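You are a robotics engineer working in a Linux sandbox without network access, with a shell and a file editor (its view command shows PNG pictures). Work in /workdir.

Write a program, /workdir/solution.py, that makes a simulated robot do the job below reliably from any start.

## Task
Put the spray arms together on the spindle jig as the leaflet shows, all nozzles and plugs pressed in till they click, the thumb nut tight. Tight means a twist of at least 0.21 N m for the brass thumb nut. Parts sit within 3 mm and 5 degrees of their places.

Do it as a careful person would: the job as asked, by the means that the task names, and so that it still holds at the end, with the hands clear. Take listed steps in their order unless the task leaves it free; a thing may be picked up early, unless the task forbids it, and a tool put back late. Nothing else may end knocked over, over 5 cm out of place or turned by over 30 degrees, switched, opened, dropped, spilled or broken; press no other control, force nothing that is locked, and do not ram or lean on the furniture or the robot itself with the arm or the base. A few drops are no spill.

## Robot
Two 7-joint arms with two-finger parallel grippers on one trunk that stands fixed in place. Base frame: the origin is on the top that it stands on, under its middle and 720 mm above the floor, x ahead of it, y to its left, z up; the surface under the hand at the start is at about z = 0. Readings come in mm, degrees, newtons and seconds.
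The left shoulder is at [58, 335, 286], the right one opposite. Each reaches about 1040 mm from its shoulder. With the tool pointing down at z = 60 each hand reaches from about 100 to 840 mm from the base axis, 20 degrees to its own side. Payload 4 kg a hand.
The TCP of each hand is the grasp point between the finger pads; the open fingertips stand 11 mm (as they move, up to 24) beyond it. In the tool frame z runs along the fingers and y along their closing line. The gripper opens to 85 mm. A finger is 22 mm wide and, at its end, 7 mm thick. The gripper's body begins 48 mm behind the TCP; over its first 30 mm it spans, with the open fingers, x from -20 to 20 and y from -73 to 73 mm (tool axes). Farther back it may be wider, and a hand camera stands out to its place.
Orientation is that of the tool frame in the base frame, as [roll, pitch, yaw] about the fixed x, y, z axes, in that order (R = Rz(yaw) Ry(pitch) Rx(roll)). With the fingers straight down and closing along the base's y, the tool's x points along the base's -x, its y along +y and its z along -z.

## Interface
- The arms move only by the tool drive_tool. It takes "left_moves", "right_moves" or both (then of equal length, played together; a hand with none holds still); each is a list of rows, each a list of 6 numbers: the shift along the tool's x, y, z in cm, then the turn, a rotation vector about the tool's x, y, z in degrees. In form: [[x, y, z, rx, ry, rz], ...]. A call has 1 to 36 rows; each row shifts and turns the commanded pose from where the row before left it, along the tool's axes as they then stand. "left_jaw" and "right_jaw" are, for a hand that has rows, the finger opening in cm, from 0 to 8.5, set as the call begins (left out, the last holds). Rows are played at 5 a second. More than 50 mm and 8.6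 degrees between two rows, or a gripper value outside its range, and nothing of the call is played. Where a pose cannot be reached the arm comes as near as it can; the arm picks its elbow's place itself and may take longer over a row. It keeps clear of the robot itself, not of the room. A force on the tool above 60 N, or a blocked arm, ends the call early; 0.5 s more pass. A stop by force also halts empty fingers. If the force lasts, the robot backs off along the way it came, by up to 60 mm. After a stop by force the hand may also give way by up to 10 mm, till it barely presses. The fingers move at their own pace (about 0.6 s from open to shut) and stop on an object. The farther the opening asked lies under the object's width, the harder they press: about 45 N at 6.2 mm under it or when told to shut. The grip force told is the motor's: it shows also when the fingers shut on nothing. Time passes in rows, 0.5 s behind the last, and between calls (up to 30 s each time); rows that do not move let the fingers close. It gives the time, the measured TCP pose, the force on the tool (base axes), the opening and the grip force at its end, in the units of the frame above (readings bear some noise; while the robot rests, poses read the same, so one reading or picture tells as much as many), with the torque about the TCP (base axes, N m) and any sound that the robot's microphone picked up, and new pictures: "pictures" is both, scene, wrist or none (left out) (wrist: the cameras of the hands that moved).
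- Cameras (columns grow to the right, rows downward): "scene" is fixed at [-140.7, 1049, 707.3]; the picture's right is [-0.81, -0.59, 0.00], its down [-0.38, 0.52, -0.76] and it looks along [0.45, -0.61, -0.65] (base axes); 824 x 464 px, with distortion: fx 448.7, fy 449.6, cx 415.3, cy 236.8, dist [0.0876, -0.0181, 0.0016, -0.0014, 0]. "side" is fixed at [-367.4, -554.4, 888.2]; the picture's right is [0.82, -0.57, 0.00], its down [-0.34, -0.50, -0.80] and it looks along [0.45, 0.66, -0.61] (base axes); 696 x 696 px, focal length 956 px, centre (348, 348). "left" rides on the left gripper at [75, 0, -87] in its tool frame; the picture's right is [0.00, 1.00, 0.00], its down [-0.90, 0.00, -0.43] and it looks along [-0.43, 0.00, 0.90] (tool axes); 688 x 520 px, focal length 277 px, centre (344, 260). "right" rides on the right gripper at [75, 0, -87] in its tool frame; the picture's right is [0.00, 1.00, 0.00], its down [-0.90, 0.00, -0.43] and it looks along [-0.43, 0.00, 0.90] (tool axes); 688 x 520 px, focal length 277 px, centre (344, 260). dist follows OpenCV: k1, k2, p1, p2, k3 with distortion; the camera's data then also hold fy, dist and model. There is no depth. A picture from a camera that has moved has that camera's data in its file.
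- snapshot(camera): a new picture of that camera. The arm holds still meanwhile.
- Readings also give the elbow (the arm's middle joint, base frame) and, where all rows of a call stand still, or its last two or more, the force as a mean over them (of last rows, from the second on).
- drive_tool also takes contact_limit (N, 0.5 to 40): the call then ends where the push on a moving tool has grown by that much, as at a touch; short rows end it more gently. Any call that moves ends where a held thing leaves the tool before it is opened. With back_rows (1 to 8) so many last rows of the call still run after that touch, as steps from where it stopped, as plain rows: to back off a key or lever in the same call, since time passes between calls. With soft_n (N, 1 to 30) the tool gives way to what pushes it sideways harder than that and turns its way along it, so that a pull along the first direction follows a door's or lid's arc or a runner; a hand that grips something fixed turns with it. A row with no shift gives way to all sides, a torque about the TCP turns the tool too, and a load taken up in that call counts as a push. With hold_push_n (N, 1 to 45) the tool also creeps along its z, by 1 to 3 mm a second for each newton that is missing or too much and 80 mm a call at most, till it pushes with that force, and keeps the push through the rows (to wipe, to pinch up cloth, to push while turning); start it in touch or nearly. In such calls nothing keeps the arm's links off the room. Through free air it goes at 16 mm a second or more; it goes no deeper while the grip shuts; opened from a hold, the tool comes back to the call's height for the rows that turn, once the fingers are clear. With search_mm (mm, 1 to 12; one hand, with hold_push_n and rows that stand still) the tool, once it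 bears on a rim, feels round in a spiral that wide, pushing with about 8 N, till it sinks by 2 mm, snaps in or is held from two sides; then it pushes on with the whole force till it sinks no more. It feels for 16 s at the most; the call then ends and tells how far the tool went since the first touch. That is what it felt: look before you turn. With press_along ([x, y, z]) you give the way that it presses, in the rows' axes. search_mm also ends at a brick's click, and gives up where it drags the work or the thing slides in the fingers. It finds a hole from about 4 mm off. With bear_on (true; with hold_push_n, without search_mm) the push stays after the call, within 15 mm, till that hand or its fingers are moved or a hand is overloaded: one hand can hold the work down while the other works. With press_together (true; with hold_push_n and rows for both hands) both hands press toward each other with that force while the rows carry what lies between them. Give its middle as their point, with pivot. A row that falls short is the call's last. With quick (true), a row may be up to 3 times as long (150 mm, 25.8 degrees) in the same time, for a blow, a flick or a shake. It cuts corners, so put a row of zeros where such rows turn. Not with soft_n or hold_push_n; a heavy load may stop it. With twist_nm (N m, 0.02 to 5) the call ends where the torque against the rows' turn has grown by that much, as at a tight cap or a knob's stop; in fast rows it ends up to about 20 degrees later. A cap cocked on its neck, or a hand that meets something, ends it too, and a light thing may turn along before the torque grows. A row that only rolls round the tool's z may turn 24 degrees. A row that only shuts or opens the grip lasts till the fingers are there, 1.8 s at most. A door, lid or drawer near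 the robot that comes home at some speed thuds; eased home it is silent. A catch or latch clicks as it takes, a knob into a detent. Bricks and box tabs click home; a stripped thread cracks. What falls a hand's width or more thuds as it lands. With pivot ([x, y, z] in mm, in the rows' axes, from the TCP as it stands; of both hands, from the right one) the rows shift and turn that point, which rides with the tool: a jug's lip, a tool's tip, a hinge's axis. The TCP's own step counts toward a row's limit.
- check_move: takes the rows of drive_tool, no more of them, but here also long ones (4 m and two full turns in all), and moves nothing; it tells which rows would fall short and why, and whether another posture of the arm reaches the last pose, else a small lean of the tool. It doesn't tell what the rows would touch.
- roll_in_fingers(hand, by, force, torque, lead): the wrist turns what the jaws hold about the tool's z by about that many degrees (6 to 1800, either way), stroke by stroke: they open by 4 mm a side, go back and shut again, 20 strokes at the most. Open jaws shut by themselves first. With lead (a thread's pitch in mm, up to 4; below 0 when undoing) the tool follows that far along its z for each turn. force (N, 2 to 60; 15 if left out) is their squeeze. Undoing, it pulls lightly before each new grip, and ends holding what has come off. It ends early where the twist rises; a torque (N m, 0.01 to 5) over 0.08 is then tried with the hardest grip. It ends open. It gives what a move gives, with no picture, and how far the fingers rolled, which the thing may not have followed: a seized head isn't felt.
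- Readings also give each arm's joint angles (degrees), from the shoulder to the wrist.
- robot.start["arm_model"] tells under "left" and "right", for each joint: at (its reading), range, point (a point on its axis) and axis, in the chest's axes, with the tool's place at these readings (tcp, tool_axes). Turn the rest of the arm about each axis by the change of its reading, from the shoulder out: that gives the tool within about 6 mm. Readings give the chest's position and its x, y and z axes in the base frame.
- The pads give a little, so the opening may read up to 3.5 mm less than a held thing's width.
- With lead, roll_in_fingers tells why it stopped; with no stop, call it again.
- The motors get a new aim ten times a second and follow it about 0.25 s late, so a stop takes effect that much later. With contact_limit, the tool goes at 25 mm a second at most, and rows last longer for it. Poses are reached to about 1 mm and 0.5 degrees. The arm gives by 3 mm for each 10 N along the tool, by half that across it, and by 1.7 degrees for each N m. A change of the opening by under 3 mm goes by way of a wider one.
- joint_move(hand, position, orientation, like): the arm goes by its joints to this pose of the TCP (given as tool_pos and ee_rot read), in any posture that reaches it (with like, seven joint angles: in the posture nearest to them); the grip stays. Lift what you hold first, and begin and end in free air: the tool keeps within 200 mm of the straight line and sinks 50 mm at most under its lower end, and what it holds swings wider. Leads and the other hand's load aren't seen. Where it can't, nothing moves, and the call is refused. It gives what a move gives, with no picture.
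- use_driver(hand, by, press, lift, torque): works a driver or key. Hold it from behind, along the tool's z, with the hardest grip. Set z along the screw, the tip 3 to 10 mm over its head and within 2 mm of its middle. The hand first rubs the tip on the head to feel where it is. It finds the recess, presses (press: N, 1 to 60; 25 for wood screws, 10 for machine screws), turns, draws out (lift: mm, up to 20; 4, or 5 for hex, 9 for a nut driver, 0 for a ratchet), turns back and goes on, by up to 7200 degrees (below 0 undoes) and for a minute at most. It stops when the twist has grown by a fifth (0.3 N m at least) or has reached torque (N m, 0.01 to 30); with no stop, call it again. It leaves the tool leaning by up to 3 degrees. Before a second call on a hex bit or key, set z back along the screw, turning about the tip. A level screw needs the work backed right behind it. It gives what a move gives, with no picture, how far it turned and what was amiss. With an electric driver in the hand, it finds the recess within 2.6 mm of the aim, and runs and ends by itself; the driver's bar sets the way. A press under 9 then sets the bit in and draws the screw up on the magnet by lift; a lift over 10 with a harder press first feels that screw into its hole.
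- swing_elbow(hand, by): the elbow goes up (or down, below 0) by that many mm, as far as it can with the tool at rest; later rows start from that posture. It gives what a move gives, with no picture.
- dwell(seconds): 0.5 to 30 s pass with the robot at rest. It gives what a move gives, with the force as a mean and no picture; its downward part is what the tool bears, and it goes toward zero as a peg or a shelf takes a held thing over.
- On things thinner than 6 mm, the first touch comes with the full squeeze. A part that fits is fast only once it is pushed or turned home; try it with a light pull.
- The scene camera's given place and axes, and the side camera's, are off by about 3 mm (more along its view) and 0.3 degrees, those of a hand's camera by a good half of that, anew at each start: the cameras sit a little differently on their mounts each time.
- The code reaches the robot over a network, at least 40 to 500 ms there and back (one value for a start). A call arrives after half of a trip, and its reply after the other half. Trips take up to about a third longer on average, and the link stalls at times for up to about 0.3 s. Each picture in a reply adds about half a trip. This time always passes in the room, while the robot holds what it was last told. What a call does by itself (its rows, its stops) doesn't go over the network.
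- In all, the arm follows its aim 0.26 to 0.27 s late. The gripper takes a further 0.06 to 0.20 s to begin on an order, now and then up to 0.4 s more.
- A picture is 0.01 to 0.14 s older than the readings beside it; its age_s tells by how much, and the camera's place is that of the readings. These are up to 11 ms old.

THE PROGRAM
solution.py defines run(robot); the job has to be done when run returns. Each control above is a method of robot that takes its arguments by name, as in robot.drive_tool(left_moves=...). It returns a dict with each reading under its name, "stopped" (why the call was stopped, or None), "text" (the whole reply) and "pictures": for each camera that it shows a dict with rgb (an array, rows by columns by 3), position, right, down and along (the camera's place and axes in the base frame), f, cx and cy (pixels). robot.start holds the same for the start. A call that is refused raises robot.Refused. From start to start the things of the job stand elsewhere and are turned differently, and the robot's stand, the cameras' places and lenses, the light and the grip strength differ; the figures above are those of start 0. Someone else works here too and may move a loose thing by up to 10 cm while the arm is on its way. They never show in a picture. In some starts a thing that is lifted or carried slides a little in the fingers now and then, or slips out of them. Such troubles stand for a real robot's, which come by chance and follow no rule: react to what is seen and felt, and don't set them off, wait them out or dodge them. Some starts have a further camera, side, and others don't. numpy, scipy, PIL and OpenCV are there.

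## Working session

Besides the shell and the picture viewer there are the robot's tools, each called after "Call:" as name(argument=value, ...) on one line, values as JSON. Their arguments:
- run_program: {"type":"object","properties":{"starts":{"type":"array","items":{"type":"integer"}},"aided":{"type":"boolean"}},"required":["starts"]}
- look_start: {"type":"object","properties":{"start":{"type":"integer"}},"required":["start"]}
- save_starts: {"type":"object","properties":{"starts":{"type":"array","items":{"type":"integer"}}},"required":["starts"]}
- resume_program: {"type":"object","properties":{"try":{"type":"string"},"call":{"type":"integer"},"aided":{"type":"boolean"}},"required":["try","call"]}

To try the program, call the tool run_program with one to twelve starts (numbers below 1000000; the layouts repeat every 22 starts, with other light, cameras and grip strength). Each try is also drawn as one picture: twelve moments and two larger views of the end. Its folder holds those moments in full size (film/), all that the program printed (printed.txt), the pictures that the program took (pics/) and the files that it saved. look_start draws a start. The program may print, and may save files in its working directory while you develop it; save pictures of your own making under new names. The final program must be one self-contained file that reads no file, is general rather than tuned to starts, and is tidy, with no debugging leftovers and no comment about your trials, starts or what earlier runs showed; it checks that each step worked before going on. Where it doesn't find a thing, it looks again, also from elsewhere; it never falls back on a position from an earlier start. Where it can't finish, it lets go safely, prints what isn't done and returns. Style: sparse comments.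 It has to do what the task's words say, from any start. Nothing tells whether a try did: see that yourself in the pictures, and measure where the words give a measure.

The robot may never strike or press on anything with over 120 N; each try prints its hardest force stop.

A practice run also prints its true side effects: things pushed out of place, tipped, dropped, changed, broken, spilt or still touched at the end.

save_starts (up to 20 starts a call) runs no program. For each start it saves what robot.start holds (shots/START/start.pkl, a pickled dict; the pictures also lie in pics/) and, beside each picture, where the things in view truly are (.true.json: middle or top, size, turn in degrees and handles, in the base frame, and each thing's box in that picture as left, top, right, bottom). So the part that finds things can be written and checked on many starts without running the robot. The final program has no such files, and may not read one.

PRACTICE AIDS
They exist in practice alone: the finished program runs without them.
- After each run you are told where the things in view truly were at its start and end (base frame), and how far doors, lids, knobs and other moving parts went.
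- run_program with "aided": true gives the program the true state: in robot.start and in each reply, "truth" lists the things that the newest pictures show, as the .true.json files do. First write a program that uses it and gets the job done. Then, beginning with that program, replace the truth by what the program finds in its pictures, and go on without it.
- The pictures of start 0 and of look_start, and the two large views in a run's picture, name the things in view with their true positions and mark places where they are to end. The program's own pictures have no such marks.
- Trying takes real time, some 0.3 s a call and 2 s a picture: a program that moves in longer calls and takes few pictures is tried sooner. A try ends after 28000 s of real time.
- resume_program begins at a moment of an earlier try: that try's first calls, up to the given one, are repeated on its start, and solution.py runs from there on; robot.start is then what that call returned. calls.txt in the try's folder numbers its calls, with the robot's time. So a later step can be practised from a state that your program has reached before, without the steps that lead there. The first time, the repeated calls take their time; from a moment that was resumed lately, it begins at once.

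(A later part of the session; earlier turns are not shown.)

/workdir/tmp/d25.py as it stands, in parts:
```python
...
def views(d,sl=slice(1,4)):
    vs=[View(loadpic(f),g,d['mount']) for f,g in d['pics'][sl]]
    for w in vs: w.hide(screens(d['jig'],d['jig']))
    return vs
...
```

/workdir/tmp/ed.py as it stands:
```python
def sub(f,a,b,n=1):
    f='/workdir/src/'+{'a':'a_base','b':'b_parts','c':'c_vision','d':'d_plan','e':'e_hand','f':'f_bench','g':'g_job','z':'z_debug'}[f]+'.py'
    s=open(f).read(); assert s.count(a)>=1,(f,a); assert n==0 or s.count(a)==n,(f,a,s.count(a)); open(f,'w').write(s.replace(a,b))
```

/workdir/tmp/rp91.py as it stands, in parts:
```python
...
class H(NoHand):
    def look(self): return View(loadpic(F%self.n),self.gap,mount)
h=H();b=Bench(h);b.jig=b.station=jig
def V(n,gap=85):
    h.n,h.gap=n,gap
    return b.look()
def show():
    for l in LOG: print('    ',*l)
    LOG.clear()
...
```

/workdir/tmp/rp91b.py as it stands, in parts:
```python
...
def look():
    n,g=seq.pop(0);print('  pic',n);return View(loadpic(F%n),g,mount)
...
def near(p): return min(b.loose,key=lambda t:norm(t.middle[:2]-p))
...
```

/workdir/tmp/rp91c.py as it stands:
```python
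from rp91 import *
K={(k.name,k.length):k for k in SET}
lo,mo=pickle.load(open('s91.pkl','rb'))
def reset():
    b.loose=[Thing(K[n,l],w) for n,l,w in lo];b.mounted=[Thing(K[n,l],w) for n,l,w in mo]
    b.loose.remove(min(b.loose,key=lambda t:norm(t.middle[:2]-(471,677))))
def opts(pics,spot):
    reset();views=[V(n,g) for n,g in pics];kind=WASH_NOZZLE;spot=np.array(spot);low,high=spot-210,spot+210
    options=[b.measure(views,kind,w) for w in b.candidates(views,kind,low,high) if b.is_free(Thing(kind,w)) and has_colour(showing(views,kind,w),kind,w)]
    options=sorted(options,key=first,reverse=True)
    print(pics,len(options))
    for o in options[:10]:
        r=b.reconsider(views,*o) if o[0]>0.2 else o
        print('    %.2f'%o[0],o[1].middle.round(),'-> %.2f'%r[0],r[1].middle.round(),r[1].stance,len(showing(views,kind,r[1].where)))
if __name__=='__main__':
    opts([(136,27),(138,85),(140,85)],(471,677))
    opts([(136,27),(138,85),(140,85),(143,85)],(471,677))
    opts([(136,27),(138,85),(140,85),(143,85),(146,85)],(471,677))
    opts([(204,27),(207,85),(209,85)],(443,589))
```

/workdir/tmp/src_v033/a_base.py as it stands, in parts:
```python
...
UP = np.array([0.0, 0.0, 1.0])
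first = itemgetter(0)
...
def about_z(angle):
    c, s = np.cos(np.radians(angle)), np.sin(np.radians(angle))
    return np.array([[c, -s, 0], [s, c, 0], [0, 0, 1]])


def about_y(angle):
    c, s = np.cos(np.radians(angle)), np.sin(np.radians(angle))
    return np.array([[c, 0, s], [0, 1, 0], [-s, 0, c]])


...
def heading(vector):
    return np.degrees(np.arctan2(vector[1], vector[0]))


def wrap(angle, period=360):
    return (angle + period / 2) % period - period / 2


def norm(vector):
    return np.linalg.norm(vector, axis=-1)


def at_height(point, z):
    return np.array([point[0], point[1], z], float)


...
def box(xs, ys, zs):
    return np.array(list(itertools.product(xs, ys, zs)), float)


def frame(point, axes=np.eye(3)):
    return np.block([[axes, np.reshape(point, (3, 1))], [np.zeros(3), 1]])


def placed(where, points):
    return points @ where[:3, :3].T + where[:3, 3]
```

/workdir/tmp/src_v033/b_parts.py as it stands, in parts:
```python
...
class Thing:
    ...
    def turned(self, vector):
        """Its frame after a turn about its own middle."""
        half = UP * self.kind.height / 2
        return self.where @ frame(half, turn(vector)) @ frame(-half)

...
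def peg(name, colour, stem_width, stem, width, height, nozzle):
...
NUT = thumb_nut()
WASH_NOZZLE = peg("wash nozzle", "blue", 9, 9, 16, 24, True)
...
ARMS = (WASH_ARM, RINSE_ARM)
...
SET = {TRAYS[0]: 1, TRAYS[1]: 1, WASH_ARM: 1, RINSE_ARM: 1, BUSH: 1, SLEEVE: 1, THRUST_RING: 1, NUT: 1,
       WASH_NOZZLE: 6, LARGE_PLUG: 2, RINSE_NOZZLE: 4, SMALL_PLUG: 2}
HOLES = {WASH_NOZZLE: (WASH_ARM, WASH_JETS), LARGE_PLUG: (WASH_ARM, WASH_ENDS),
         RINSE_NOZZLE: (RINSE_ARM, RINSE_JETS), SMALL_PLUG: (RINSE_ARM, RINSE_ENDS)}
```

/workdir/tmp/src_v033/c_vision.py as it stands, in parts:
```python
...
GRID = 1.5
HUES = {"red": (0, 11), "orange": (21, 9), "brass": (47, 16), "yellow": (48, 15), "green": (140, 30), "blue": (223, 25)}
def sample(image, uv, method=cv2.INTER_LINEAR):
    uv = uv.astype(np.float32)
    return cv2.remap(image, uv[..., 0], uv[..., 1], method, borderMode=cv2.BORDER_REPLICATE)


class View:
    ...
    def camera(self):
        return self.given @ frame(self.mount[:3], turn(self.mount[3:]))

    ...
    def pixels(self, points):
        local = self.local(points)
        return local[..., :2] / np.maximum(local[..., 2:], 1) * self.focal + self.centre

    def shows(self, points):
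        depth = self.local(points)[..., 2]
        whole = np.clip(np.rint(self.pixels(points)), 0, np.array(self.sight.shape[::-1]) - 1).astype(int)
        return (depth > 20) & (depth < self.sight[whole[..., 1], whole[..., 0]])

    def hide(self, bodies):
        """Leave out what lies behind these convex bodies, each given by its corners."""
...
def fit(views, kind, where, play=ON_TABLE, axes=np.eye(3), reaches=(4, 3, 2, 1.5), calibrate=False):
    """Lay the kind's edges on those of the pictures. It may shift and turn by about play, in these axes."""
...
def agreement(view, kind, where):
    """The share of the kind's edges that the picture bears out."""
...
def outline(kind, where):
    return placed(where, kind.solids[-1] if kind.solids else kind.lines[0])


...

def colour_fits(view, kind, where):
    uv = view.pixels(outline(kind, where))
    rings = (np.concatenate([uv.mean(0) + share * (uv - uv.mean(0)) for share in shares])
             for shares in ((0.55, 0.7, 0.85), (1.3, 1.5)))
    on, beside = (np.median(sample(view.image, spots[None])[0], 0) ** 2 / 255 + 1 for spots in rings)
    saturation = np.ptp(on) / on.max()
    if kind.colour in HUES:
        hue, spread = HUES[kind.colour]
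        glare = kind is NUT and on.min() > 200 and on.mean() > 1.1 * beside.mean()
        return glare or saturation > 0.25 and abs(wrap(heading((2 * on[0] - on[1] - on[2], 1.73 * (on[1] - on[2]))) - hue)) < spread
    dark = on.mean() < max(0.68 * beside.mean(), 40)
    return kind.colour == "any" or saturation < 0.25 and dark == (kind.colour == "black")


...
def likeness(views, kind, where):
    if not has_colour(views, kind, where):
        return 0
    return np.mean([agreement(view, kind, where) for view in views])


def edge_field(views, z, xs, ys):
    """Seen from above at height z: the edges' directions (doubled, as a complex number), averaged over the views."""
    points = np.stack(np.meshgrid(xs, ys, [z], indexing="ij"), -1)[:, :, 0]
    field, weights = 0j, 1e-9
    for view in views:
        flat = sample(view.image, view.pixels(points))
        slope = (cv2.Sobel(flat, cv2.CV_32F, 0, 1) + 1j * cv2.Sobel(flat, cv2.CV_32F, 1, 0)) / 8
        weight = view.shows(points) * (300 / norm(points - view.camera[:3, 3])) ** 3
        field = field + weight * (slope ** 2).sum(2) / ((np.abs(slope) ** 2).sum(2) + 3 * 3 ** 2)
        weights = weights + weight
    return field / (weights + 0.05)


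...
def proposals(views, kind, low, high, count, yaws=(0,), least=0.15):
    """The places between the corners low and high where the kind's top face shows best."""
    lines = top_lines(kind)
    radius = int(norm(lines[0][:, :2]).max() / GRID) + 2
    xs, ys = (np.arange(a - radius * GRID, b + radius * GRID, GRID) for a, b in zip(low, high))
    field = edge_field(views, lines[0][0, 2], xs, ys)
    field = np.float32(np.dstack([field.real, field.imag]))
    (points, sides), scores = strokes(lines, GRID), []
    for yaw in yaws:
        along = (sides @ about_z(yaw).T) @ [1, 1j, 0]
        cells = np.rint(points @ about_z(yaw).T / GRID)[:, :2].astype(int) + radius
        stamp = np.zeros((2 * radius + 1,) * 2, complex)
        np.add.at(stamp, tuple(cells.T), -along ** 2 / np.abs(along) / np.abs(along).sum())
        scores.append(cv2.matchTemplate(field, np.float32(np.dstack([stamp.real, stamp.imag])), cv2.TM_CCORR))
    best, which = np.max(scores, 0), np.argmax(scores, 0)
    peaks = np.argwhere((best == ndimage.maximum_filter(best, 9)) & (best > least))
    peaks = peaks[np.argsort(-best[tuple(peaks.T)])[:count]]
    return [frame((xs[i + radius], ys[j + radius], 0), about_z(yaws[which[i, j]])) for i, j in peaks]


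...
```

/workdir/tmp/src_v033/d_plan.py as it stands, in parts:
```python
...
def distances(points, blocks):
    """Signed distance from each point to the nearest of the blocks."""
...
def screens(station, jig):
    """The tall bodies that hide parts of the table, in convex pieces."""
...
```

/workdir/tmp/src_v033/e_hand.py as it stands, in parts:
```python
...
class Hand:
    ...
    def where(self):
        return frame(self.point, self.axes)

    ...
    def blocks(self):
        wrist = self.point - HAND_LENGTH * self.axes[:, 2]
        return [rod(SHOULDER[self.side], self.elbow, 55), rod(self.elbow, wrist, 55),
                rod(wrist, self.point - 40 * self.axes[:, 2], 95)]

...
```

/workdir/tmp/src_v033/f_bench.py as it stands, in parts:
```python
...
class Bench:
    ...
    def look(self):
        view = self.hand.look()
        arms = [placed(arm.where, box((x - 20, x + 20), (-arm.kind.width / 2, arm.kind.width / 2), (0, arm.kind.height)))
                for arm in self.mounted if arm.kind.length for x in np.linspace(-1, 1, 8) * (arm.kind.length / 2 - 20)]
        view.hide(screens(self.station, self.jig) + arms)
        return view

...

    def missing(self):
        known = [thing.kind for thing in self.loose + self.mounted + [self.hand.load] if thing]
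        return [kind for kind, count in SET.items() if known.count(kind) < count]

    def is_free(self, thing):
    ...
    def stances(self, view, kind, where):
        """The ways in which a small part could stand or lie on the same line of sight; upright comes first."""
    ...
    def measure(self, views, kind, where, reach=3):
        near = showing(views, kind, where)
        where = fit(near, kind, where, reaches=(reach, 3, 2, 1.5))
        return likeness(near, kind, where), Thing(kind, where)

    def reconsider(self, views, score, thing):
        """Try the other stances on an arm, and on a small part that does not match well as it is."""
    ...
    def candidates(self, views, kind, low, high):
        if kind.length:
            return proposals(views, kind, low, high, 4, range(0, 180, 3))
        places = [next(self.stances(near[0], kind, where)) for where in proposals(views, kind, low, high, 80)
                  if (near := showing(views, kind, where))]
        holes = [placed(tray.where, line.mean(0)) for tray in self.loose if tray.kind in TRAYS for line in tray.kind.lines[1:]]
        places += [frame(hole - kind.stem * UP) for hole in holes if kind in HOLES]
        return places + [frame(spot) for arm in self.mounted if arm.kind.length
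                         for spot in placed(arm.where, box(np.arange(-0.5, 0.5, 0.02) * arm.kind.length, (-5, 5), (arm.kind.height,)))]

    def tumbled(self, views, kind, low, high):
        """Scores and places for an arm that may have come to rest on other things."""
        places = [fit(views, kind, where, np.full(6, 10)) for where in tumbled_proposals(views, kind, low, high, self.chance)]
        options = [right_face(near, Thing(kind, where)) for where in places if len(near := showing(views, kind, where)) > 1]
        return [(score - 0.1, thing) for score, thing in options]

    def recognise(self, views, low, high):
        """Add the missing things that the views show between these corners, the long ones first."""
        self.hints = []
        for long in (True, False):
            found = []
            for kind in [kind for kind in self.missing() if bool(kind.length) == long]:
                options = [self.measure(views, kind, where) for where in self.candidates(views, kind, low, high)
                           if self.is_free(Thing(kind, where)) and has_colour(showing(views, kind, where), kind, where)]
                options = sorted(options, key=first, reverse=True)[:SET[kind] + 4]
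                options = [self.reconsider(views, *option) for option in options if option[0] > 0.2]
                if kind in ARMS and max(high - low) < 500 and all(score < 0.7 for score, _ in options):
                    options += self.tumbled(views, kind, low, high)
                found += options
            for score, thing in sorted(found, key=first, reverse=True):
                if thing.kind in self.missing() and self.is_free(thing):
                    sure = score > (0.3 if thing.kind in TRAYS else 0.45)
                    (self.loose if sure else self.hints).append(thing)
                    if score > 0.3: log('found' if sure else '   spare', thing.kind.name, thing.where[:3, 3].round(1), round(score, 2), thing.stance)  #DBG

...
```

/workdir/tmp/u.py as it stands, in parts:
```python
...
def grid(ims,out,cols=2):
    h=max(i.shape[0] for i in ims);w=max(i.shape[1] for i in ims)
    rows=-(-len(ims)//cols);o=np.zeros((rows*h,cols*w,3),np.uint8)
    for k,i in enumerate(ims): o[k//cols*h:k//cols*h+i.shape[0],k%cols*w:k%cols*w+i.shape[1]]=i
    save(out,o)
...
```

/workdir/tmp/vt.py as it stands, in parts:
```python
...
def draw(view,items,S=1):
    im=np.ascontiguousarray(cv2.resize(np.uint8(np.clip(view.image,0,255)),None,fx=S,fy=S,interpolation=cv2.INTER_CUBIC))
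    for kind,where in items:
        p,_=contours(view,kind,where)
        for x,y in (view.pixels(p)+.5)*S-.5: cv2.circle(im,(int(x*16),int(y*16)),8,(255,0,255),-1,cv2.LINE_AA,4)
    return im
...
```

```bash
cd /workdir/tmp; cat ed.py; cat > e1.py <<'E'
from ed import sub
sub('c','''def colour_fits(view, kind, where):
    uv = view.pixels(outline(kind, where))
    rings = (np.concatenate([uv.mean(0) + share * (uv - uv.mean(0)) for share in shares])
             for shares in ((0.55, 0.7, 0.85), (1.3, 1.5)))
    on, beside = (np.median(sample(view.image, spots[None])[0], 0) ** 2 / 255 + 1 for spots in rings)
    saturation = np.ptp(on) / on.max()
    if kind.colour in HUES:
        hue, spread = HUES[kind.colour]
        glare = kind is NUT and on.min() > 200 and on.mean() > 1.1 * beside.mean()
        return glare or saturation > 0.25 and abs(wrap(heading((2 * on[0] - on[1] - on[2], 1.73 * (on[1] - on[2]))) - hue)) < spread
    dark = on.mean() < max(0.68 * beside.mean(), 40)
    return kind.colour == "any" or saturation < 0.25 and dark == (kind.colour == "black")
''','''def is_coloured(kind, on, beside):
    """Whether these pixels have the kind's colour, given those around them."""
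    on, beside = (np.moveaxis(np.float32(pixels), -1, 0) ** 2 / 255 + 1 for pixels in (on, beside))
    saturation = np.ptp(on, 0) / on.max(0)
    if kind.colour in HUES:
        (hue, spread), (red, green, blue) = HUES[kind.colour], on
        glare = (kind is NUT) & (on.min(0) > 200) & (on.mean(0) > 1.1 * beside.mean(0))
        return glare | (saturation > 0.25) & (abs(wrap(heading((2 * red - green - blue, 1.73 * (green - blue))) - hue)) < spread)
    dark = on.mean(0) < np.maximum(0.68 * beside.mean(0), 40)
    return (kind.colour == "any") | (saturation < 0.25) & (dark == (kind.colour == "black"))


def colour_fits(view, kind, where):
    uv = view.pixels(outline(kind, where))
    rings = (np.concatenate([uv.mean(0) + share * (uv - uv.mean(0)) for share in shares])
             for shares in ((0.55, 0.7, 0.85), (1.3, 1.5)))
    return is_coloured(kind, *(np.median(sample(view.image, spots[None])[0], 0) for spots in rings))
''')
sub('c','''def edge_field(views, z, xs, ys):
    """Seen from above at height z: the edges' directions (doubled, as a complex number), averaged over the views."""
    points = np.stack(np.meshgrid(xs, ys, [z], indexing="ij"), -1)[:, :, 0]
    field, weights = 0j, 1e-9
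''','''def grid(low, high, z):
    return np.stack(np.meshgrid(*(np.arange(a, b, GRID) for a, b in zip(low, high)), [z], indexing="ij"), -1)[:, :, 0]


def peaks(scores, least):
    """The cells of the local maxima, the highest first."""
    cells = np.argwhere((scores == ndimage.maximum_filter(scores, 9)) & (scores > least))
    return cells[np.argsort(-scores[tuple(cells.T)])]


def colour_patches(views, kind, low, high):
    """The points just above the table where the views agree on a patch of the kind's colour and size."""
    points, votes, weights = grid(low, high, 12), 0, 0.5
    for view in views:
        flat, seen = sample(view.image, view.pixels(points)), view.shows(points)
        votes += seen * is_coloured(kind, flat, cv2.medianBlur(np.uint8(flat.clip(0, 255)), 41))
        weights += seen
    patch, around = (ndimage.gaussian_filter(votes / weights, share * kind.width / GRID) for share in (0.25, 0.8))
    return points[tuple(peaks(patch - around, 0.15).T)]


def edge_field(views, points):
    """Seen from above on this grid: the edges' directions (doubled, as a complex number), averaged over the views."""
    field, weights = 0j, 1e-9
''')
sub('c','''    xs, ys = (np.arange(a - radius * GRID, b + radius * GRID, GRID) for a, b in zip(low, high))
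    field = edge_field(views, lines[0][0, 2], xs, ys)
''','''    spots = grid(np.subtract(low, radius * GRID), np.add(high, radius * GRID), lines[0][0, 2])
    field = edge_field(views, spots)
''')
sub('c','''    best, which = np.max(scores, 0), np.argmax(scores, 0)
    peaks = np.argwhere((best == ndimage.maximum_filter(best, 9)) & (best > least))
    peaks = peaks[np.argsort(-best[tuple(peaks.T)])[:count]]
    return [frame((xs[i + radius], ys[j + radius], 0), about_z(yaws[which[i, j]])) for i, j in peaks]
''','''    which = np.argmax(scores, 0)
    return [frame(at_height(spots[i + radius, j + radius], 0), about_z(yaws[which[i, j]]))
            for i, j in peaks(np.max(scores, 0), least)[:count]]
''')
sub('f','''    def look(self):
        view = self.hand.look()
''','''    def look(self):
        """A picture without what the tall things hide, and without the mounted pegs, which look like loose ones."""
        view = self.hand.look()
        pegs = [(outline(peg.kind, peg.where) + view.camera[:3, 3]) / 2 for peg in self.mounted if peg.kind in HOLES]
''')
sub('f','view.hide(screens(self.station, self.jig) + arms)','view.hide(screens(self.station, self.jig) + arms + pegs)')
sub('f','''        return places + [frame(spot) for arm in self.mounted if arm.kind.length
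                         for spot in placed(arm.where, box(np.arange(-0.5, 0.5, 0.02) * arm.kind.length, (-5, 5), (arm.kind.height,)))]
''','''        places += [frame(spot) for arm in self.mounted if arm.kind.length
                   for spot in placed(arm.where, box(np.arange(-0.5, 0.5, 0.02) * arm.kind.length, (-5, 5), (arm.kind.height,)))]
        return [where for where in places if np.all((low < where[:2, 3]) & (where[:2, 3] < high))]

    def fallen(self, views, kind, low, high):
        """Scores and places for a small part in any stance, found by its colour."""
        spots = [spot for spot in colour_patches(views, kind, low, high) if distances(spot + 3 * UP, self.blocks()) > 1]
        return [self.reconsider(views, 0, Thing(kind, frame(spot - UP * (kind.stem + kind.height) / 2)))
                for spot in spots[:SET[kind] + 3]]
''')
sub('f','''                if kind in ARMS and max(high - low) < 500 and all(score < 0.7 for score, _ in options):
                    options += self.tumbled(views, kind, low, high)
''','''                if sum(score > 0.7 for score, _ in options) < SET[kind] - self.count(kind):
                    if kind in ARMS and max(high - low) < 500:
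                        options += self.tumbled(views, kind, low, high)
                    elif kind.colour != "white" and not long:
                        options += self.fallen(views, kind, low, high)
''')
sub('f','''    def missing(self):
        known = [thing.kind for thing in self.loose + self.mounted + [self.hand.load] if thing]
        return [kind for kind, count in SET.items() if known.count(kind) < count]
''','''    def count(self, kind):
        return sum(thing.kind is kind for thing in self.loose + self.mounted + [self.hand.load] if thing)

    def missing(self):
        return [kind for kind, count in SET.items() if self.count(kind) < count]
''')
E
python e1.py; cat > rp91e.py <<'E'
from rp91c import *
def rec(pics,spot):
    reset();views=[V(n,g) for n,g in pics];spot=np.array(spot);t0=time.time()
    b.recognise(views,spot-210,spot+210);print([p[0] for p in pics],round(time.time()-t0,1),'s');show()
    reset();print('      patches',colour_patches(views,WASH_NOZZLE,spot-210,spot+210)[:,:2].tolist())
rec([(136,27),(138,85),(140,85)],(471,677))
rec([(149,27),(153,85),(155,85)],(347,308))
rec([(149,27),(153,85),(155,85),(158,85),(160,85)],(347,308))
rec([(170,85),(172,85),(174,85)],(400,500))
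rec([(177,27),(179,85),(182,85)],(460,580))
rec([(204,27),(207,85),(209,85)],(443,589))
rec([(213,27),(216,85),(219,85)],(347,308))
rec([(230,27),(232,85),(234,85)],(347,308))
E
python rp91e.py
```

```text
def sub(f,a,b,n=1):
    f='/workdir/src/'+{'a':'a_base','b':'b_parts','c':'c_vision','d':'d_plan','e':'e_hand','f':'f_bench','g':'g_job','z':'z_debug'}[f]+'.py'
    s=open(f).read(); assert s.count(a)>=1,(f,a); assert n==0 or s.count(a)==n,(f,a,s.count(a)); open(f,'w').write(s.replace(a,b))Traceback (most recent call last):
  File "/workdir/tmp/rp91e.py", line 6, in <module>
    rec([(136,27),(138,85),(140,85)],(471,677))
    ~~~^^^^^^^^^^^^^^^^^^^^^^^^^^^^^^^^^^^^^^^^
  File "/workdir/tmp/rp91e.py", line 4, in rec
    b.recognise(views,spot-210,spot+210);print([p[0] for p in pics],round(time.time()-t0,1),'s');show()
    ~~~~~~~~~~~^^^^^^^^^^^^^^^^^^^^^^^^^
  File "<string>", line 1111, in recognise
  File "<string>", line 1085, in candidates
  File "<string>", line 446, in proposals
  File "/workdir/tmp/u.py", line 42, in grid
    h=max(i.shape[0] for i in ims);w=max(i.shape[1] for i in ims)
  File "/workdir/tmp/u.py", line 42, in <genexpr>
    h=max(i.shape[0] for i in ims);w=max(i.shape[1] for i in ims)
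          ~~~~~~~^^^
IndexError: tuple index out of range
```

```bash
cd /workdir/tmp; sed -i 's/\bgrid(/level_grid(/g' ../src/c_vision.py; python rp91e.py
```

```text
[136, 138, 140] 0.9 s
     found wash nozzle [454.8 565.7   8. ] 0.55 0
      patches [[555.0, 689.0], [514.5, 723.5], [321.0, 815.0], [501.0, 620.0], [459.0, 579.5], [462.0, 605.0]]
[149, 153, 155] 0.7 s
      patches []
[149, 153, 155, 158, 160] 0.9 s
      patches []
[170, 172, 174] 1.1 s
     found wash nozzle [455.5 564.3   8. ] 0.76 0
      patches [[457.0, 579.5], [553.0, 683.0], [514.0, 708.5], [356.5, 491.0]]
[177, 179, 182] 0.8 s
        spare wash nozzle [457.4 589.7   8. ] 0.43 0
      patches [[457.0, 580.0], [556.0, 689.5], [515.5, 724.0]]
[204, 207, 209] 1.1 s
        spare wash nozzle [443.8 575.7   8. ] 0.4 0
      patches [[443.0, 587.5], [555.5, 688.0], [516.5, 722.5]]
[213, 216, 219] 0.8 s
      patches [[362.0, 374.0]]
[230, 232, 234] 0.5 s
      patches [[555.5, 372.5]]
```

```bash
cd /workdir/tmp; cat > rp91f.py <<'E'
from rp91c import *
rows=[]
def rec(pics,spot):
    reset();views=[V(n,g) for n,g in pics];spot=np.array(spot)
    o=sorted(b.fallen(views,WASH_NOZZLE,spot-210,spot+210),key=first)[-1];t=o[1]
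    print(round(o[0],2),t.middle,t.stance,heading(t.where[:,2]).round(),[round(agreement(v,t.kind,t.where),2) for v in views])
    row=[]
    for v in views:
        u=(v.pixels(t.middle)*6).astype(int);im=draw(v,[(t.kind,t.where)],6);im=np.pad(im,((150,150),(150,150),(0,0)))
        row.append(im[u[1]:u[1]+300,u[0]:u[0]+300])
    rows.append(np.hstack(row))
rec([(136,27),(138,85),(140,85)],(471,677))
rec([(170,85),(172,85),(174,85)],(400,500))
rec([(177,27),(179,85),(182,85)],(460,580))
rec([(204,27),(207,85),(209,85)],(443,589))
cv2.imwrite('a.png',np.vstack([np.hstack(rows[:2]),np.hstack(rows[2:])])[...,::-1])
E
python rp91f.py
```

```text
0.55 [457.2  577.45   8.  ] 0 79.0 [np.float64(0.0), np.float64(0.85), np.float64(0.91)]
0.82 [456.6  576.43   8.  ] 0 80.0 [np.float64(0.89), np.float64(0.87), np.float64(0.83)]
0.43 [457.22 577.72   8.  ] 0 -91.0 [np.float64(0.38), np.float64(0.49), np.float64(0.54)]
0.4 [443.3  587.69   8.  ] 0 92.0 [np.float64(0.4), np.float64(0.44), np.float64(0.49)]
```

View /workdir/tmp/a.png

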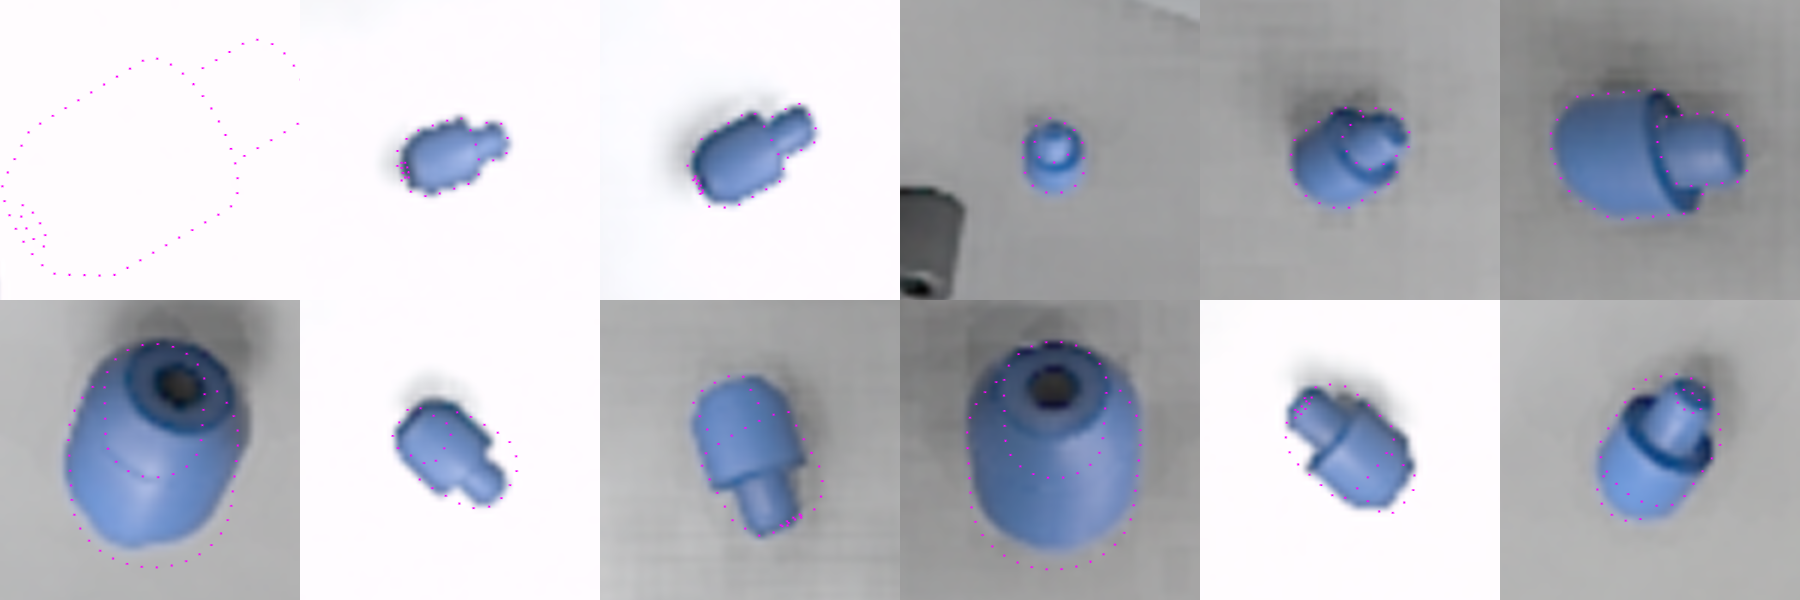

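```bash
cd /workdir/tmp; cat > rp91g.py <<'E'
from rp91c import *
rows=[]
def lying(mid,yaw): return frame(np.array(mid,float),about_z(yaw)@about_y(90))@frame(-UP*12)
def rec(pics,mid,yaw):
    reset();views=[V(n,g) for n,g in pics];k=WASH_NOZZLE
    w0=fit(views[1:],k,lying(mid,yaw),reaches=(6,4,3,2,1.5))
    w1=fit(views[:1],k,w0,reaches=(5,3,2,1.5))
    w2=fit(views,k,w0,reaches=(5,3,2,1.5))
    w3=fit(views,k,w0,np.array([6,6,3,10,10,15]),reaches=(5,3,2,1.5))
    row=[]
    for w in (w0,w1,w2,w3):
        t=Thing(k,w);print(t.middle,heading(w[:,2]).round(),w[2,2].round(2),np.array([agreement(v,k,w) for v in views]))
        v=views[0];u=(v.pixels(t.middle)*8).astype(int);im=draw(v,[(k,w)],8);im=np.pad(im,((200,200),(200,200),(0,0)))
        row.append(im[u[1]:u[1]+400,u[0]:u[0]+400])
    r=b.reconsider(views[:1],likeness(views[:1],k,w1),Thing(k,w1));print('  reconsider',round(r[0],2),r[1].middle,r[1].stance,heading(r[1].where[:,2]).round())
    rows.append(np.hstack(row))
rec([(177,27),(179,85),(182,85)],(456.6,576.4,8),80)
rec([(204,27),(207,85),(209,85)],(443,589,8),-90)
cv2.imwrite('a.png',np.vstack(rows)[...,::-1])
E
python rp91g.py
```

```text
[456.9  577.32   8.  ] 77.0 -0.0 [0.87 0.88 0.88]
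[456.97 576.97   8.  ] 78.0 0.0 [0.88 0.82 0.85]
[456.93 577.18   8.  ] 78.0 0.0 [0.88 0.86 0.87]
[456.94 577.14   7.91] 78.0 0.02 [0.89 0.83 0.89]
  reconsider 0.88 [456.97 576.97   8.  ] 0 78.0
[443.68 589.47   8.  ] -86.0 -0.0 [0.53 0.88 0.93]
[443.12 589.06   8.  ] -86.0 0.0 [0.91 0.76 0.76]
[443.34 589.25   8.  ] -88.0 -0.0 [0.84 0.8  0.84]
[443.3  589.32   7.68] -87.0 0.01 [0.88 0.81 0.81]
  reconsider 0.91 [443.12 589.06   8.  ] 0 -86.0
```

View /workdir/tmp/a.png

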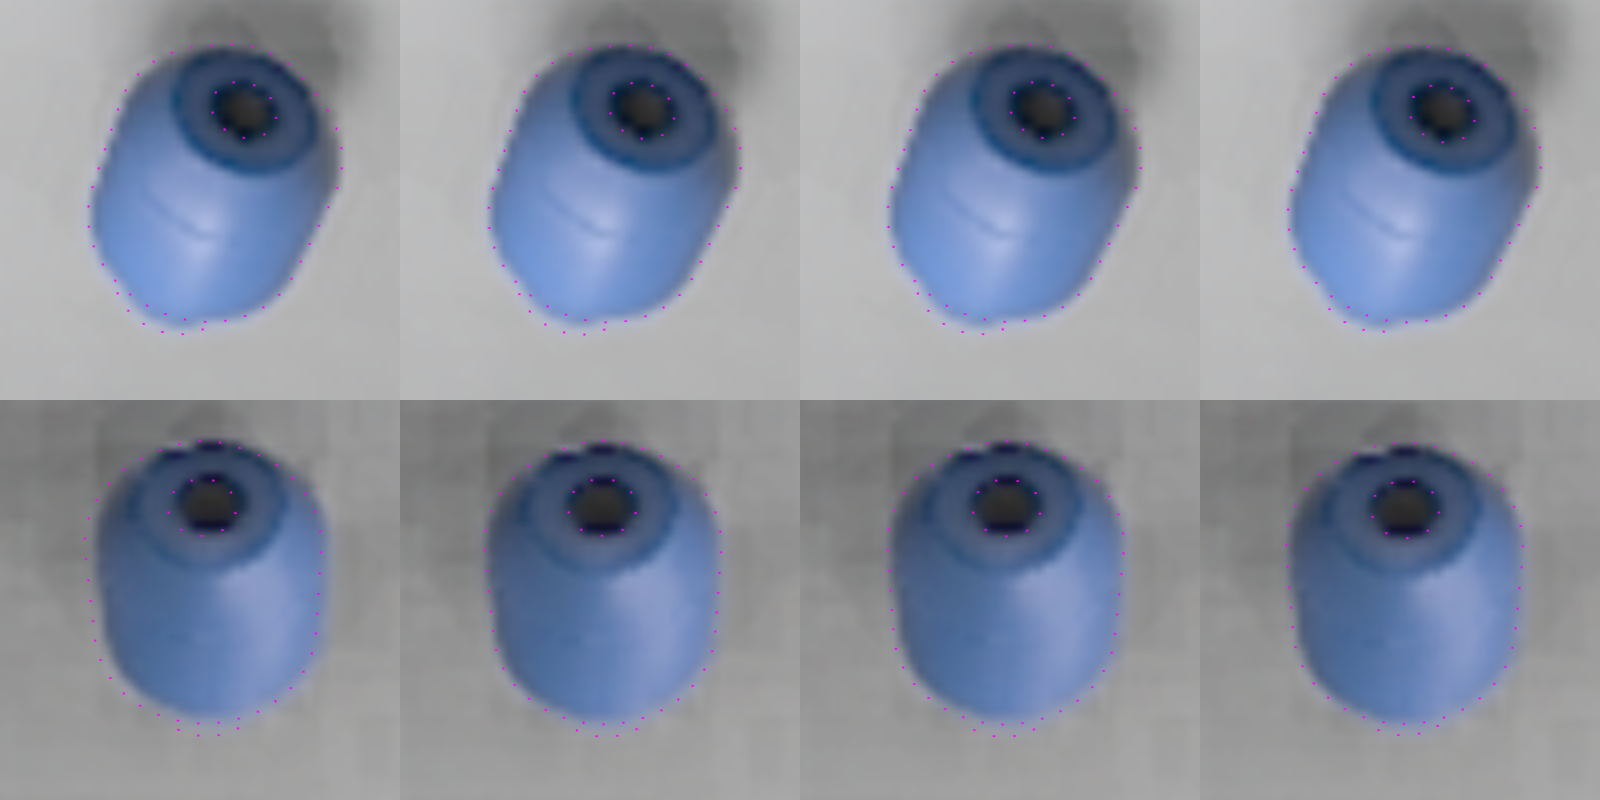

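```bash
cd /workdir/tmp; cat > e2.py <<'E'
from ed import sub
sub('f','''            others = [self.measure(near, thing.kind, where, 4) for where in self.stances(near[0], thing.kind, thing.where)]
''','''            steepest = min(near, key=lambda view: (sight := thing.middle - view.camera[:3, 3])[2] / norm(sight))
            others = [self.measure(near, thing.kind, where, 4) for where in self.stances(steepest, thing.kind, thing.where)]
            others += [self.measure(near, thing.kind, other.turned([180, 0, 0]), 4)
                       for _, other in sorted(others, key=first)[-3:] if thing.kind.stem]
''')
E
python e2.py; python rp91e.py | grep -v patches; ls ../runs/032_start2/pics | head -8; grep -v "^  [0-9]" ../runs/032_start2/log.txt | tail -90 | cut -c1-200 | uniq -c
```

```text
[136, 138, 140] 1.0 s
     found wash nozzle [454.8 565.7   8. ] 0.55 0
[149, 153, 155] 0.5 s
[149, 153, 155, 158, 160] 0.7 s
[170, 172, 174] 1.4 s
     found wash nozzle [454.6 564.6   8. ] 0.82 0
[177, 179, 182] 1.0 s
     found wash nozzle [454.3 565.5   8. ] 0.83 0
[204, 207, 209] 0.9 s
     found wash nozzle [442.8 601.3   8. ] 0.79 0
[213, 216, 219] 0.6 s
[230, 232, 234] 0.6 s
000_left.json
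000_left.png
000_right.json
000_right.png
000_scene.json
000_scene.png
000_side.json
000_side.png
      7   look
      1 found tray [279.4  35.6  -0. ] 0.75 1
      1 found tray [301.6 705.6  -0. ] 0.66 1
      1 found thrust ring [640.2  29.5  -0. ] 0.78 1
      1 found thumb nut [401.5  51.7  -0. ] 0.76 1
      1   look
      1    TRUTH small end plug [([465.0, 370.0, 96.0], 2), ([566.0, 158.0, 12.0], 108)]
      6   look
      1 jig again [0.11 0.24] [0. 0.] [0.77 0.77 0.77]
      1    inspect small end plug [-0.01  0.06  3.6 ] 0 [np.float64(0.0), np.float64(0.0), np.float64(0.0)]
      1 TROUBLE the small end plug was not found
      3   look
      1 jig again [-0.15  0.29] [0. 0.] [0.73 0.75 0.75]
      1    inspect small end plug [0.02 0.01 3.49] 0 [np.float64(0.0), np.float64(0.0), np.float64(0.0)]
      5   look
      1    TRUTH small end plug [([566.0, 158.0, 12.0], 108)]
      8   look
      1 found tray [278.8  34.9  -0. ] 0.79 1
      1 found tray [302.  705.4  -0. ] 0.75 1
      1 found thrust ring [640.2  29.2  -0. ] 0.85 1
      1 found thumb nut [401.2  51.6  -0. ] 0.84 1
      2   look
      1    TRUTH small end plug [([465.0, 370.0, 96.0], 2), ([566.0, 158.0, 12.0], 108)]
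      5   look
      1 jig again [-0.23  0.31] [0. 0.] [0.76 0.79 0.79]
      1    inspect small end plug [-0.04  0.08  3.49] 0 [np.float64(0.0), np.float64(0.0), np.float64(0.0)]
      1 TROUBLE the small end plug was not found
      3   look
      1 jig again [-0.28  0.28] [0. 0.] [0.75 0.78 0.78]
      1    inspect small end plug [-0.02  0.06  3.69] 0 [np.float64(0.0), np.float64(0.01), np.float64(0.0)]
      5   look
      1    TRUTH small end plug [([566.0, 158.0, 12.0], 108)]
      8   look
      1 found tray [301.7 706.2  -0. ] 0.8 1
      1 found tray [279.4  35.5  -0. ] 0.72 1
      1 found thrust ring [640.3  29.2  -0. ] 0.85 1
      1 found thumb nut [401.7  52.1   0. ] 0.76 1
      1   look
      1    TRUTH small end plug [([465.0, 370.0, 96.0], 2), ([566.0, 158.0, 12.0], 108)]
      6   look
      1 jig again [-0.16  0.11] [0. 0.] [0.8  0.82 0.82]
      1    inspect small end plug [-0.06  0.    7.18] 0 [np.float64(0.02), np.float64(0.0), np.float64(0.0)]
      1 TROUBLE the small end plug was not found
```

```bash
cd /workdir; cat tmp/x_drop3.py; for s in 2 4 6 19 0; do echo "=== $s"; grep -v "^  [0-9]\|look\|jig again\|inspect\|found tray\|held\|beside\|seated" runs/032_start$s/log.txt | awk '/DROP/{n=NR} {a[NR]=$0} END{for(i=n-1;i<=NR&&i<n+17;i++)print a[i]}' | cut -c1-170; done
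```

```text
DROP_KINDS = {kind: 0 if kind in STEPS[:2] else 1.0 if kind in ARMS else 0.25 if kind in HOLES else 0.6 for kind in STEPS}
plain_follow, plain_carry, plain_look = Hand.follow, Job.carry, Hand.look
def follow(self, poses, **options):
    share = getattr(self, 'drop_at', None)
    if share is None or not self.load:
        return plain_follow(self, poses, **options)
    self.drop_at = None
    k = max(1, int(share * len(poses)))
    if share < 1: k = max(1, k - 2)
    plain_follow(self, poses[:k], **options)
    width = self.load.width
    log('FORCED DROP', self.load.kind.name, round(share, 2), self.pose)
    self.watch = self.load.kind.name
    plain_follow(self, poses[k:k + 3] if k < len(poses) else poses[-1:], gap=width + 4)
    self.set_gap(width - 12)
    self.watch = None
def carry(self, places):
    rng = self.__dict__.setdefault('rng', np.random.default_rng(int(abs(self.hand.point).sum() * 10)))
    kind = self.hand.load.kind
    if rng.random() < DROP_KINDS.get(kind, 0):
        DROP_KINDS[kind] *= 0.5 if kind in HOLES else 0.0
        self.hand.drop_at = rng.choice([rng.uniform(0, 1), rng.uniform(0, 1), rng.uniform(0.7, 1), 1])
    return plain_carry(self, places)
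def look(self):
    view = plain_look(self)
    if getattr(self, 'watch', None):
        seen = [(t['centre'], t.get('tilt')) for t in self.truth or [] if t['name'] == self.watch and (t.get('tilt') or 0) > 3 or t['name'] == self.watch and norm(np.array(t['centre'])[:2] - self.point[:2]) < 200 and self.watch not in ('wash nozzle',)]
        if seen and seen != getattr(self, 'seen', None): log('   TRUTH', self.watch, seen)
        self.seen = seen
    return view
Hand.follow, Job.carry, Hand.look = follow, carry, look
=== 2
put small end plug [224.61 371.2   85.  ] room 7.0 [ 227.59  371.71  121.8  -170.24   20.     -0.  ]
FORCED DROP small end plug 0.38 [589.2  77.9  81.7  75.8  19.6   0.1]
TROUBLE the small end plug slipped out of the fingers
   TRUTH small end plug [([566.0, 158.0, 12.0], 108)]
   spare small end plug [226.2 358.2  93. ] 0.34 1
   spare small end plug [226.2 358.2  93. ] 0.34 1
   TRUTH small end plug [([465.0, 370.0, 96.0], 2), ([566.0, 158.0, 12.0], 108)]
   spare small end plug [226.2 358.2  93. ] 0.34 1
   TRUTH small end plug [([566.0, 158.0, 12.0], 108)]
found thumb nut [401.1  51.4  -0. ] 0.9 1
found thrust ring [639.7  29.6  -0. ] 0.82 1
found small end plug [567.6 155.    0. ] 0.64 1
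drag small end plug [567.6  155.02  11.5 ] 1 None
found small end plug [377.1 682.1   5. ] 0.73 1
TROUBLE there is no room to grip the small end plug
plan small end plug [377.14 682.12   5.  ] room 7.0 [378.44 680.55  41.46 129.62  20.     0.  ] stance 1 
   confirm small end plug [-7.68  0.07] [0 0]
TROUBLE the small end plug was not where it had been seen
=== 4
put wash nozzle [344.96 348.98  41.  ] room 7.0 [346.61 344.47  78.78 110.04  30.    -0.  ]
FORCED DROP wash nozzle 0.3 [ 191.6  381.7  109.7 -158.6   29.9   -0.1]
TROUBLE the wash nozzle slipped out of the fingers
   TRUTH wash nozzle [([119.0, 315.0, 8.0], 90)]
found wash nozzle [118.9 303.    8. ] 0.66 0
plan wash nozzle [ 46.49 588.27  -0.  ] room 7.0 [ 46.37 589.23  36.76 -82.89  10.    -0.  ] stance 1 
   confirm wash nozzle [-0.48  0.38] [0.82 0.82]
   confirm wash nozzle [-0.01  0.19] [0.74 0.74]
put wash nozzle [344.96 348.98  41.  ] room 7.0 [344.96 349.88  77.69 -89.96  10.     0.  ]
plan wash nozzle [519.93 551.45  -0.  ] room 7.0 [ 519.93  551.45   35.22 -129.59   -0.      0.  ] stance 1 
   confirm wash nozzle [-0.59  0.44] [0.79 0.79]
   confirm wash nozzle [ 0.22 -0.14] [0.77 0.77]
put wash nozzle [344.82 378.03  41.  ] room 7.0 [ 344.85  378.11   77.   -109.89   -0.      0.  ]
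plan wash nozzle [429.61 692.76  -0.  ] room 7.0 [ 429.61  692.76   35.22 -111.47    0.     -0.  ] stance 1 
   confirm wash nozzle [-0.27  0.48] [0.77 0.77]
   confirm wash nozzle [-0.34  0.01] [0.78 0.78]
put wash nozzle [345.39 219.92  41.  ] room 7.0 [345.59 219.76  77.   140.39  -0.    -0.  ]
plan wash nozzle [505.09 600.65  -0.  ] room 7.0 [505.09 600.65  35.22 149.77  -0.     0.  ] stance 1 
=== 6
put spacer sleeve [345.25 270.01  50.  ] room 6.0 [ 344.95  269.95   88.51 -169.93   10.     -0.  ]
FORCED DROP spacer sleeve 0.97 [ 339.4  396.1  163.4 -158.3   10.3   -0.3]
TROUBLE the spacer sleeve slipped out of the fingers
   TRUTH spacer sleeve [([93.0, 305.0, 12.0], 90)]
   spare spacer sleeve [350.5 381.2  62. ] 0.33 0
   spare spacer sleeve [351.3 395.2  50. ] 0.31 1
found rinse arm [350.3  51.8  -0. ] 0.84 1
found rinse nozzle [548.  -59.7  -0. ] 0.91 1
found small end plug [513.   18.9  -0. ] 0.88 1
found small end plug [ 55. 156.  -0.] 0.84 1
found rinse nozzle [440.1 -76.5  -0. ] 0.82 1
found thumb nut [  69.2 -100.4   -0. ] 0.81 1
found rinse nozzle [108.8 135.8   0. ] 0.79 1
found thrust ring [385.4 -15.8  -0. ] 0.78 1
found rinse nozzle [517.2 -26.6  -0. ] 0.75 1
   spare spacer sleeve [350.7 394.7  50. ] 0.44 1
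   spare spacer sleeve [349.5 407.4  62. ] 0.32 0
   spare spacer sleeve [349.5 407.9  62. ] 0.32 0
=== 19
put large end plug [344.12 460.22  41.  ] room 7.0 [ 344.48  460.85   76.3  -119.66   -0.     -0.  ]
FORCED DROP large end plug 0.8 [ 477.5  571.7  108.7 -106.6   -0.    -0.1]
TROUBLE the large end plug slipped out of the fingers
   TRUTH large end plug [([697.0, 591.0, 10.0], 90)]
   TRUTH large end plug [([541.0, 651.0, 12.0], 0), ([697.0, 591.0, 10.0], 90)]
plan large end plug [541.51 651.51  -0.  ] room 7.0 [ 541.51  651.51   35.02 -148.74   -0.      0.  ] stance 1 
   confirm large end plug [ 0.09 -0.56] [0.8  0.8  0.19 0.8 ]
   confirm large end plug [-0.23 -0.07] [0.72 0.72 0.19 0.68]
put large end plug [344.12 460.22  41.  ] room 7.0 [344.12 460.18  75.6  -89.66  -0.    -0.  ]
   TRUTH large end plug [([346.0, 459.0, 53.0], 0), ([697.0, 591.0, 10.0], 90)]
   TRUTH large end plug [([697.0, 591.0, 10.0], 90)]
found rinse arm [349.6 102.    0. ] 0.75 1
found small end plug [ 75.8 180.5  -0. ] 0.85 1
found large end plug [699.3 580.7  10.5] 0.82 0
found small end plug [467.5 -21.8  -0. ] 0.82 1
found thumb nut [402.   49.6  -0. ] 0.81 1
found spacer sleeve [471.6 764.6  -0. ] 0.78 1
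found thrust ring [74.8 73.9 -0. ] 0.78 1
=== 0
put thrust ring [294.77 319.91  93.  ] room 7.0 [294.83 319.75 118.1  110.17   0.     0.  ]
FORCED DROP thrust ring 0.96 [314.8 264.9 151.1  88.   -0.2   0.3]
TROUBLE the thrust ring slipped out of the fingers
   TRUTH thrust ring [([308.0, 286.0, 55.0], 0)]
found thrust ring [297.5 275.8  64. ] 0.47 0
drag thrust ring [301.82 277.18  64.  ] 0 (array([301.82, 277.18, 102.09, 135.  ,   0.  ,   0.  ]), array([44.69, -5.24,  0.  ,  0.  ,  0.  ,  0.  ]))
   spare thrust ring [302.4 290.3  50. ] 0.4 1
   spare thrust ring [299.1 287.9  50. ] 0.37 1
TROUBLE there is no room to grip the thrust ring
   spare thrust ring [299.5 285.9  50. ] 0.4 1
   spare thrust ring [304.5 286.2  64. ] 0.35 0
   spare thrust ring [301.9 294.6  50. ] 0.31 1
   spare thrust ring [304.5 286.2  64. ] 0.35 0
   spare thrust ring [304.5 286.2  64. ] 0.35 0
found thumb nut [341.6 -59.3  -0. ] 0.72 1
found thrust ring [304.1 295.3  50. ] 0.67 1
drag thrust ring [304.06 295.29  54.5 ] 1 None
   TRUTH thrust ring [([308.0, 286.0, 55.0], 0)]
```

```bash
cd /workdir; for s in 4 19 10 18; do echo "=== $s"; grep "^drag\|TROUBLE\|DROP\|TRUTH\|^plan rinse arm\|found rinse arm\|put rinse arm\|confirm rinse arm" runs/032_start$s/log.txt | awk '/DROP/{n=NR} {a[NR]=$0} END{for(i=n;i<=NR&&i<n+22;i++)print a[i]}' | cut -c1-150 | uniq; grep -m1 "^jig" runs/032_start$s/log.txt | cut -c1-30; done
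```

```text
=== 4
FORCED DROP wash nozzle 0.3 [ 191.6  381.7  109.7 -158.6   29.9   -0.1]
TROUBLE the wash nozzle slipped out of the fingers
   TRUTH wash nozzle [([119.0, 315.0, 8.0], 90)]
drag wash nozzle [118.52 314.99   8.  ] 0 None
TROUBLE there is no room to grip the wash nozzle
drag wash nozzle [118.69 315.4    8.  ] 0 None
TROUBLE there is no room to grip the wash nozzle
drag wash nozzle [118.67 315.24   8.  ] 0 None
TROUBLE there is no room to grip the wash nozzle
drag wash nozzle [118.88 315.52   8.  ] 0 None
TROUBLE there is no room to grip the wash nozzle
drag wash nozzle [118.74 314.81   8.  ] 0 None
TROUBLE there is no room to grip the wash nozzle
drag wash nozzle [118.63 315.1    8.  ] 0 None
TROUBLE there is no room to grip the wash nozzle
jig [345.12 269.91] -0.0670876
=== 19
FORCED DROP large end plug 0.8 [ 477.5  571.7  108.7 -106.6   -0.    -0.1]
TROUBLE the large end plug slipped out of the fingers
   TRUTH large end plug [([697.0, 591.0, 10.0], 90)]
   TRUTH large end plug [([541.0, 651.0, 12.0], 0), ([697.0, 591.0, 10.0], 90)]
   TRUTH large end plug [([346.0, 459.0, 53.0], 0), ([697.0, 591.0, 10.0], 90)]
   TRUTH large end plug [([697.0, 591.0, 10.0], 90)]
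found rinse arm [349.6 102.    0. ] 0.75 1
drag large end plug [696.3  592.37  10.5 ] 0 None
TROUBLE there is no room to grip the large end plug
drag large end plug [696.29 591.71  10.5 ] 0 None
TROUBLE there is no room to grip the large end plug
drag large end plug [696.43 591.75  10.5 ] 0 None
TROUBLE there is no room to grip the large end plug
drag large end plug [696.4  591.56  10.5 ] 0 None
TROUBLE there is no room to grip the large end plug
drag large end plug [696.15 591.46  10.5 ] 0 None
TROUBLE there is no room to grip the large end plug
drag large end plug [696.31 591.66  10.5 ] 0 None
TROUBLE there is no room to grip the large end plug
jig [344.88 320.29] 0.13220192
=== 10
FORCED DROP rinse arm 0.87 [ 368.   255.9  130.3 -178.9   -0.2    0.1]
TROUBLE the rinse arm slipped out of the fingers
   TRUTH rinse arm [([386.0, 262.0, 56.0], 43)]
found rinse arm [366.2 257.5  53.6] 0.64 1
plan rinse arm [366.25 257.5   53.59] room 5.0 [374.06 254.85  79.    19.25   2.22  -0.  ] stance 1 relay
   confirm rinse arm [0.68 1.3 ] [0.1 0. ]
found rinse arm [382.3 266.8  49.9] 0.75 1
TROUBLE the rinse arm was not where it had been seen
plan rinse arm [382.34 266.79  49.93] room 6.9 [ 391.22  264.47   72.61 -162.56   18.92    0.  ] stance 1 relay
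   confirm rinse arm [-0.09 -0.32] [0.9 0.9]
   confirm rinse arm [0.15 0.25] [0.88 0.  ]
TROUBLE the rinse arm could not be gripped
   TRUTH rinse arm [([388.0, 264.0, 55.0], 48)]
found rinse arm [384.3 269.7  49.7] 0.77 1
TROUBLE there is no room to grip the rinse arm
jig [344.84 370.34] -0.0236592
=== 18
FORCED DROP rinse arm 0.73 [358.3 149.8 149.3 177.2  -0.   -0.1]
TROUBLE the rinse arm slipped out of the fingers
   TRUTH rinse arm [([335.0, 189.0, 56.0], 42)]
found rinse arm [332.1 185.9  49.4] 0.52 1
plan rinse arm [332.09 185.87  49.41] room 7.0 [340.83 188.83  72.26 168.9   19.32   0.  ] stance 1 relay
   confirm rinse arm [-0.29 -1.29] [0.55 0.55]
   confirm rinse arm [-0.13  0.28] [0.54 0.  ]
TROUBLE the rinse arm could not be gripped
   TRUTH rinse arm [([336.0, 189.0, 56.0], 47)]
found rinse arm [333.5 184.8  50.1] 0.46 1
plan rinse arm [333.54 184.8   50.11] room 7.0 [384.84 180.71  60.46 169.63   8.93   0.  ] stance 1 relay
   confirm rinse arm [-0.15 -0.45] [0.54 0.  ]
   confirm rinse arm [0.04 0.21] [0.52 0.  ]
TROUBLE the rinse arm slipped out of the fingers
   TRUTH rinse arm [([341.0, 188.0, 53.0], 141)]
found rinse arm [341.8 184.   57.8] 0.56 -1
plan rinse arm [341.76 183.98  57.82] room 7.0 [388.25 173.1   57.98 161.32   8.31  -0.  ] stance -1 relay
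   confirm rinse arm [ 0.45 -1.24] [0.57 0.  ]
   confirm rinse arm [-0.27  0.47] [0.65 0.  ]
put rinse arm [414.7  660.05  15.  ] room 7.0 [ 426.36  703.57   28.81 -105.    -10.      0.  ]
plan rinse arm [414.7  660.05  15.  ] room 7.0 [412.53 651.97  27.52  75.    40.     0.  ] stance -1 relay
   TRUTH rinse arm [([411.0, 661.0, 8.0], 180)]
jig [294.6  320.08] -0.0162290
```

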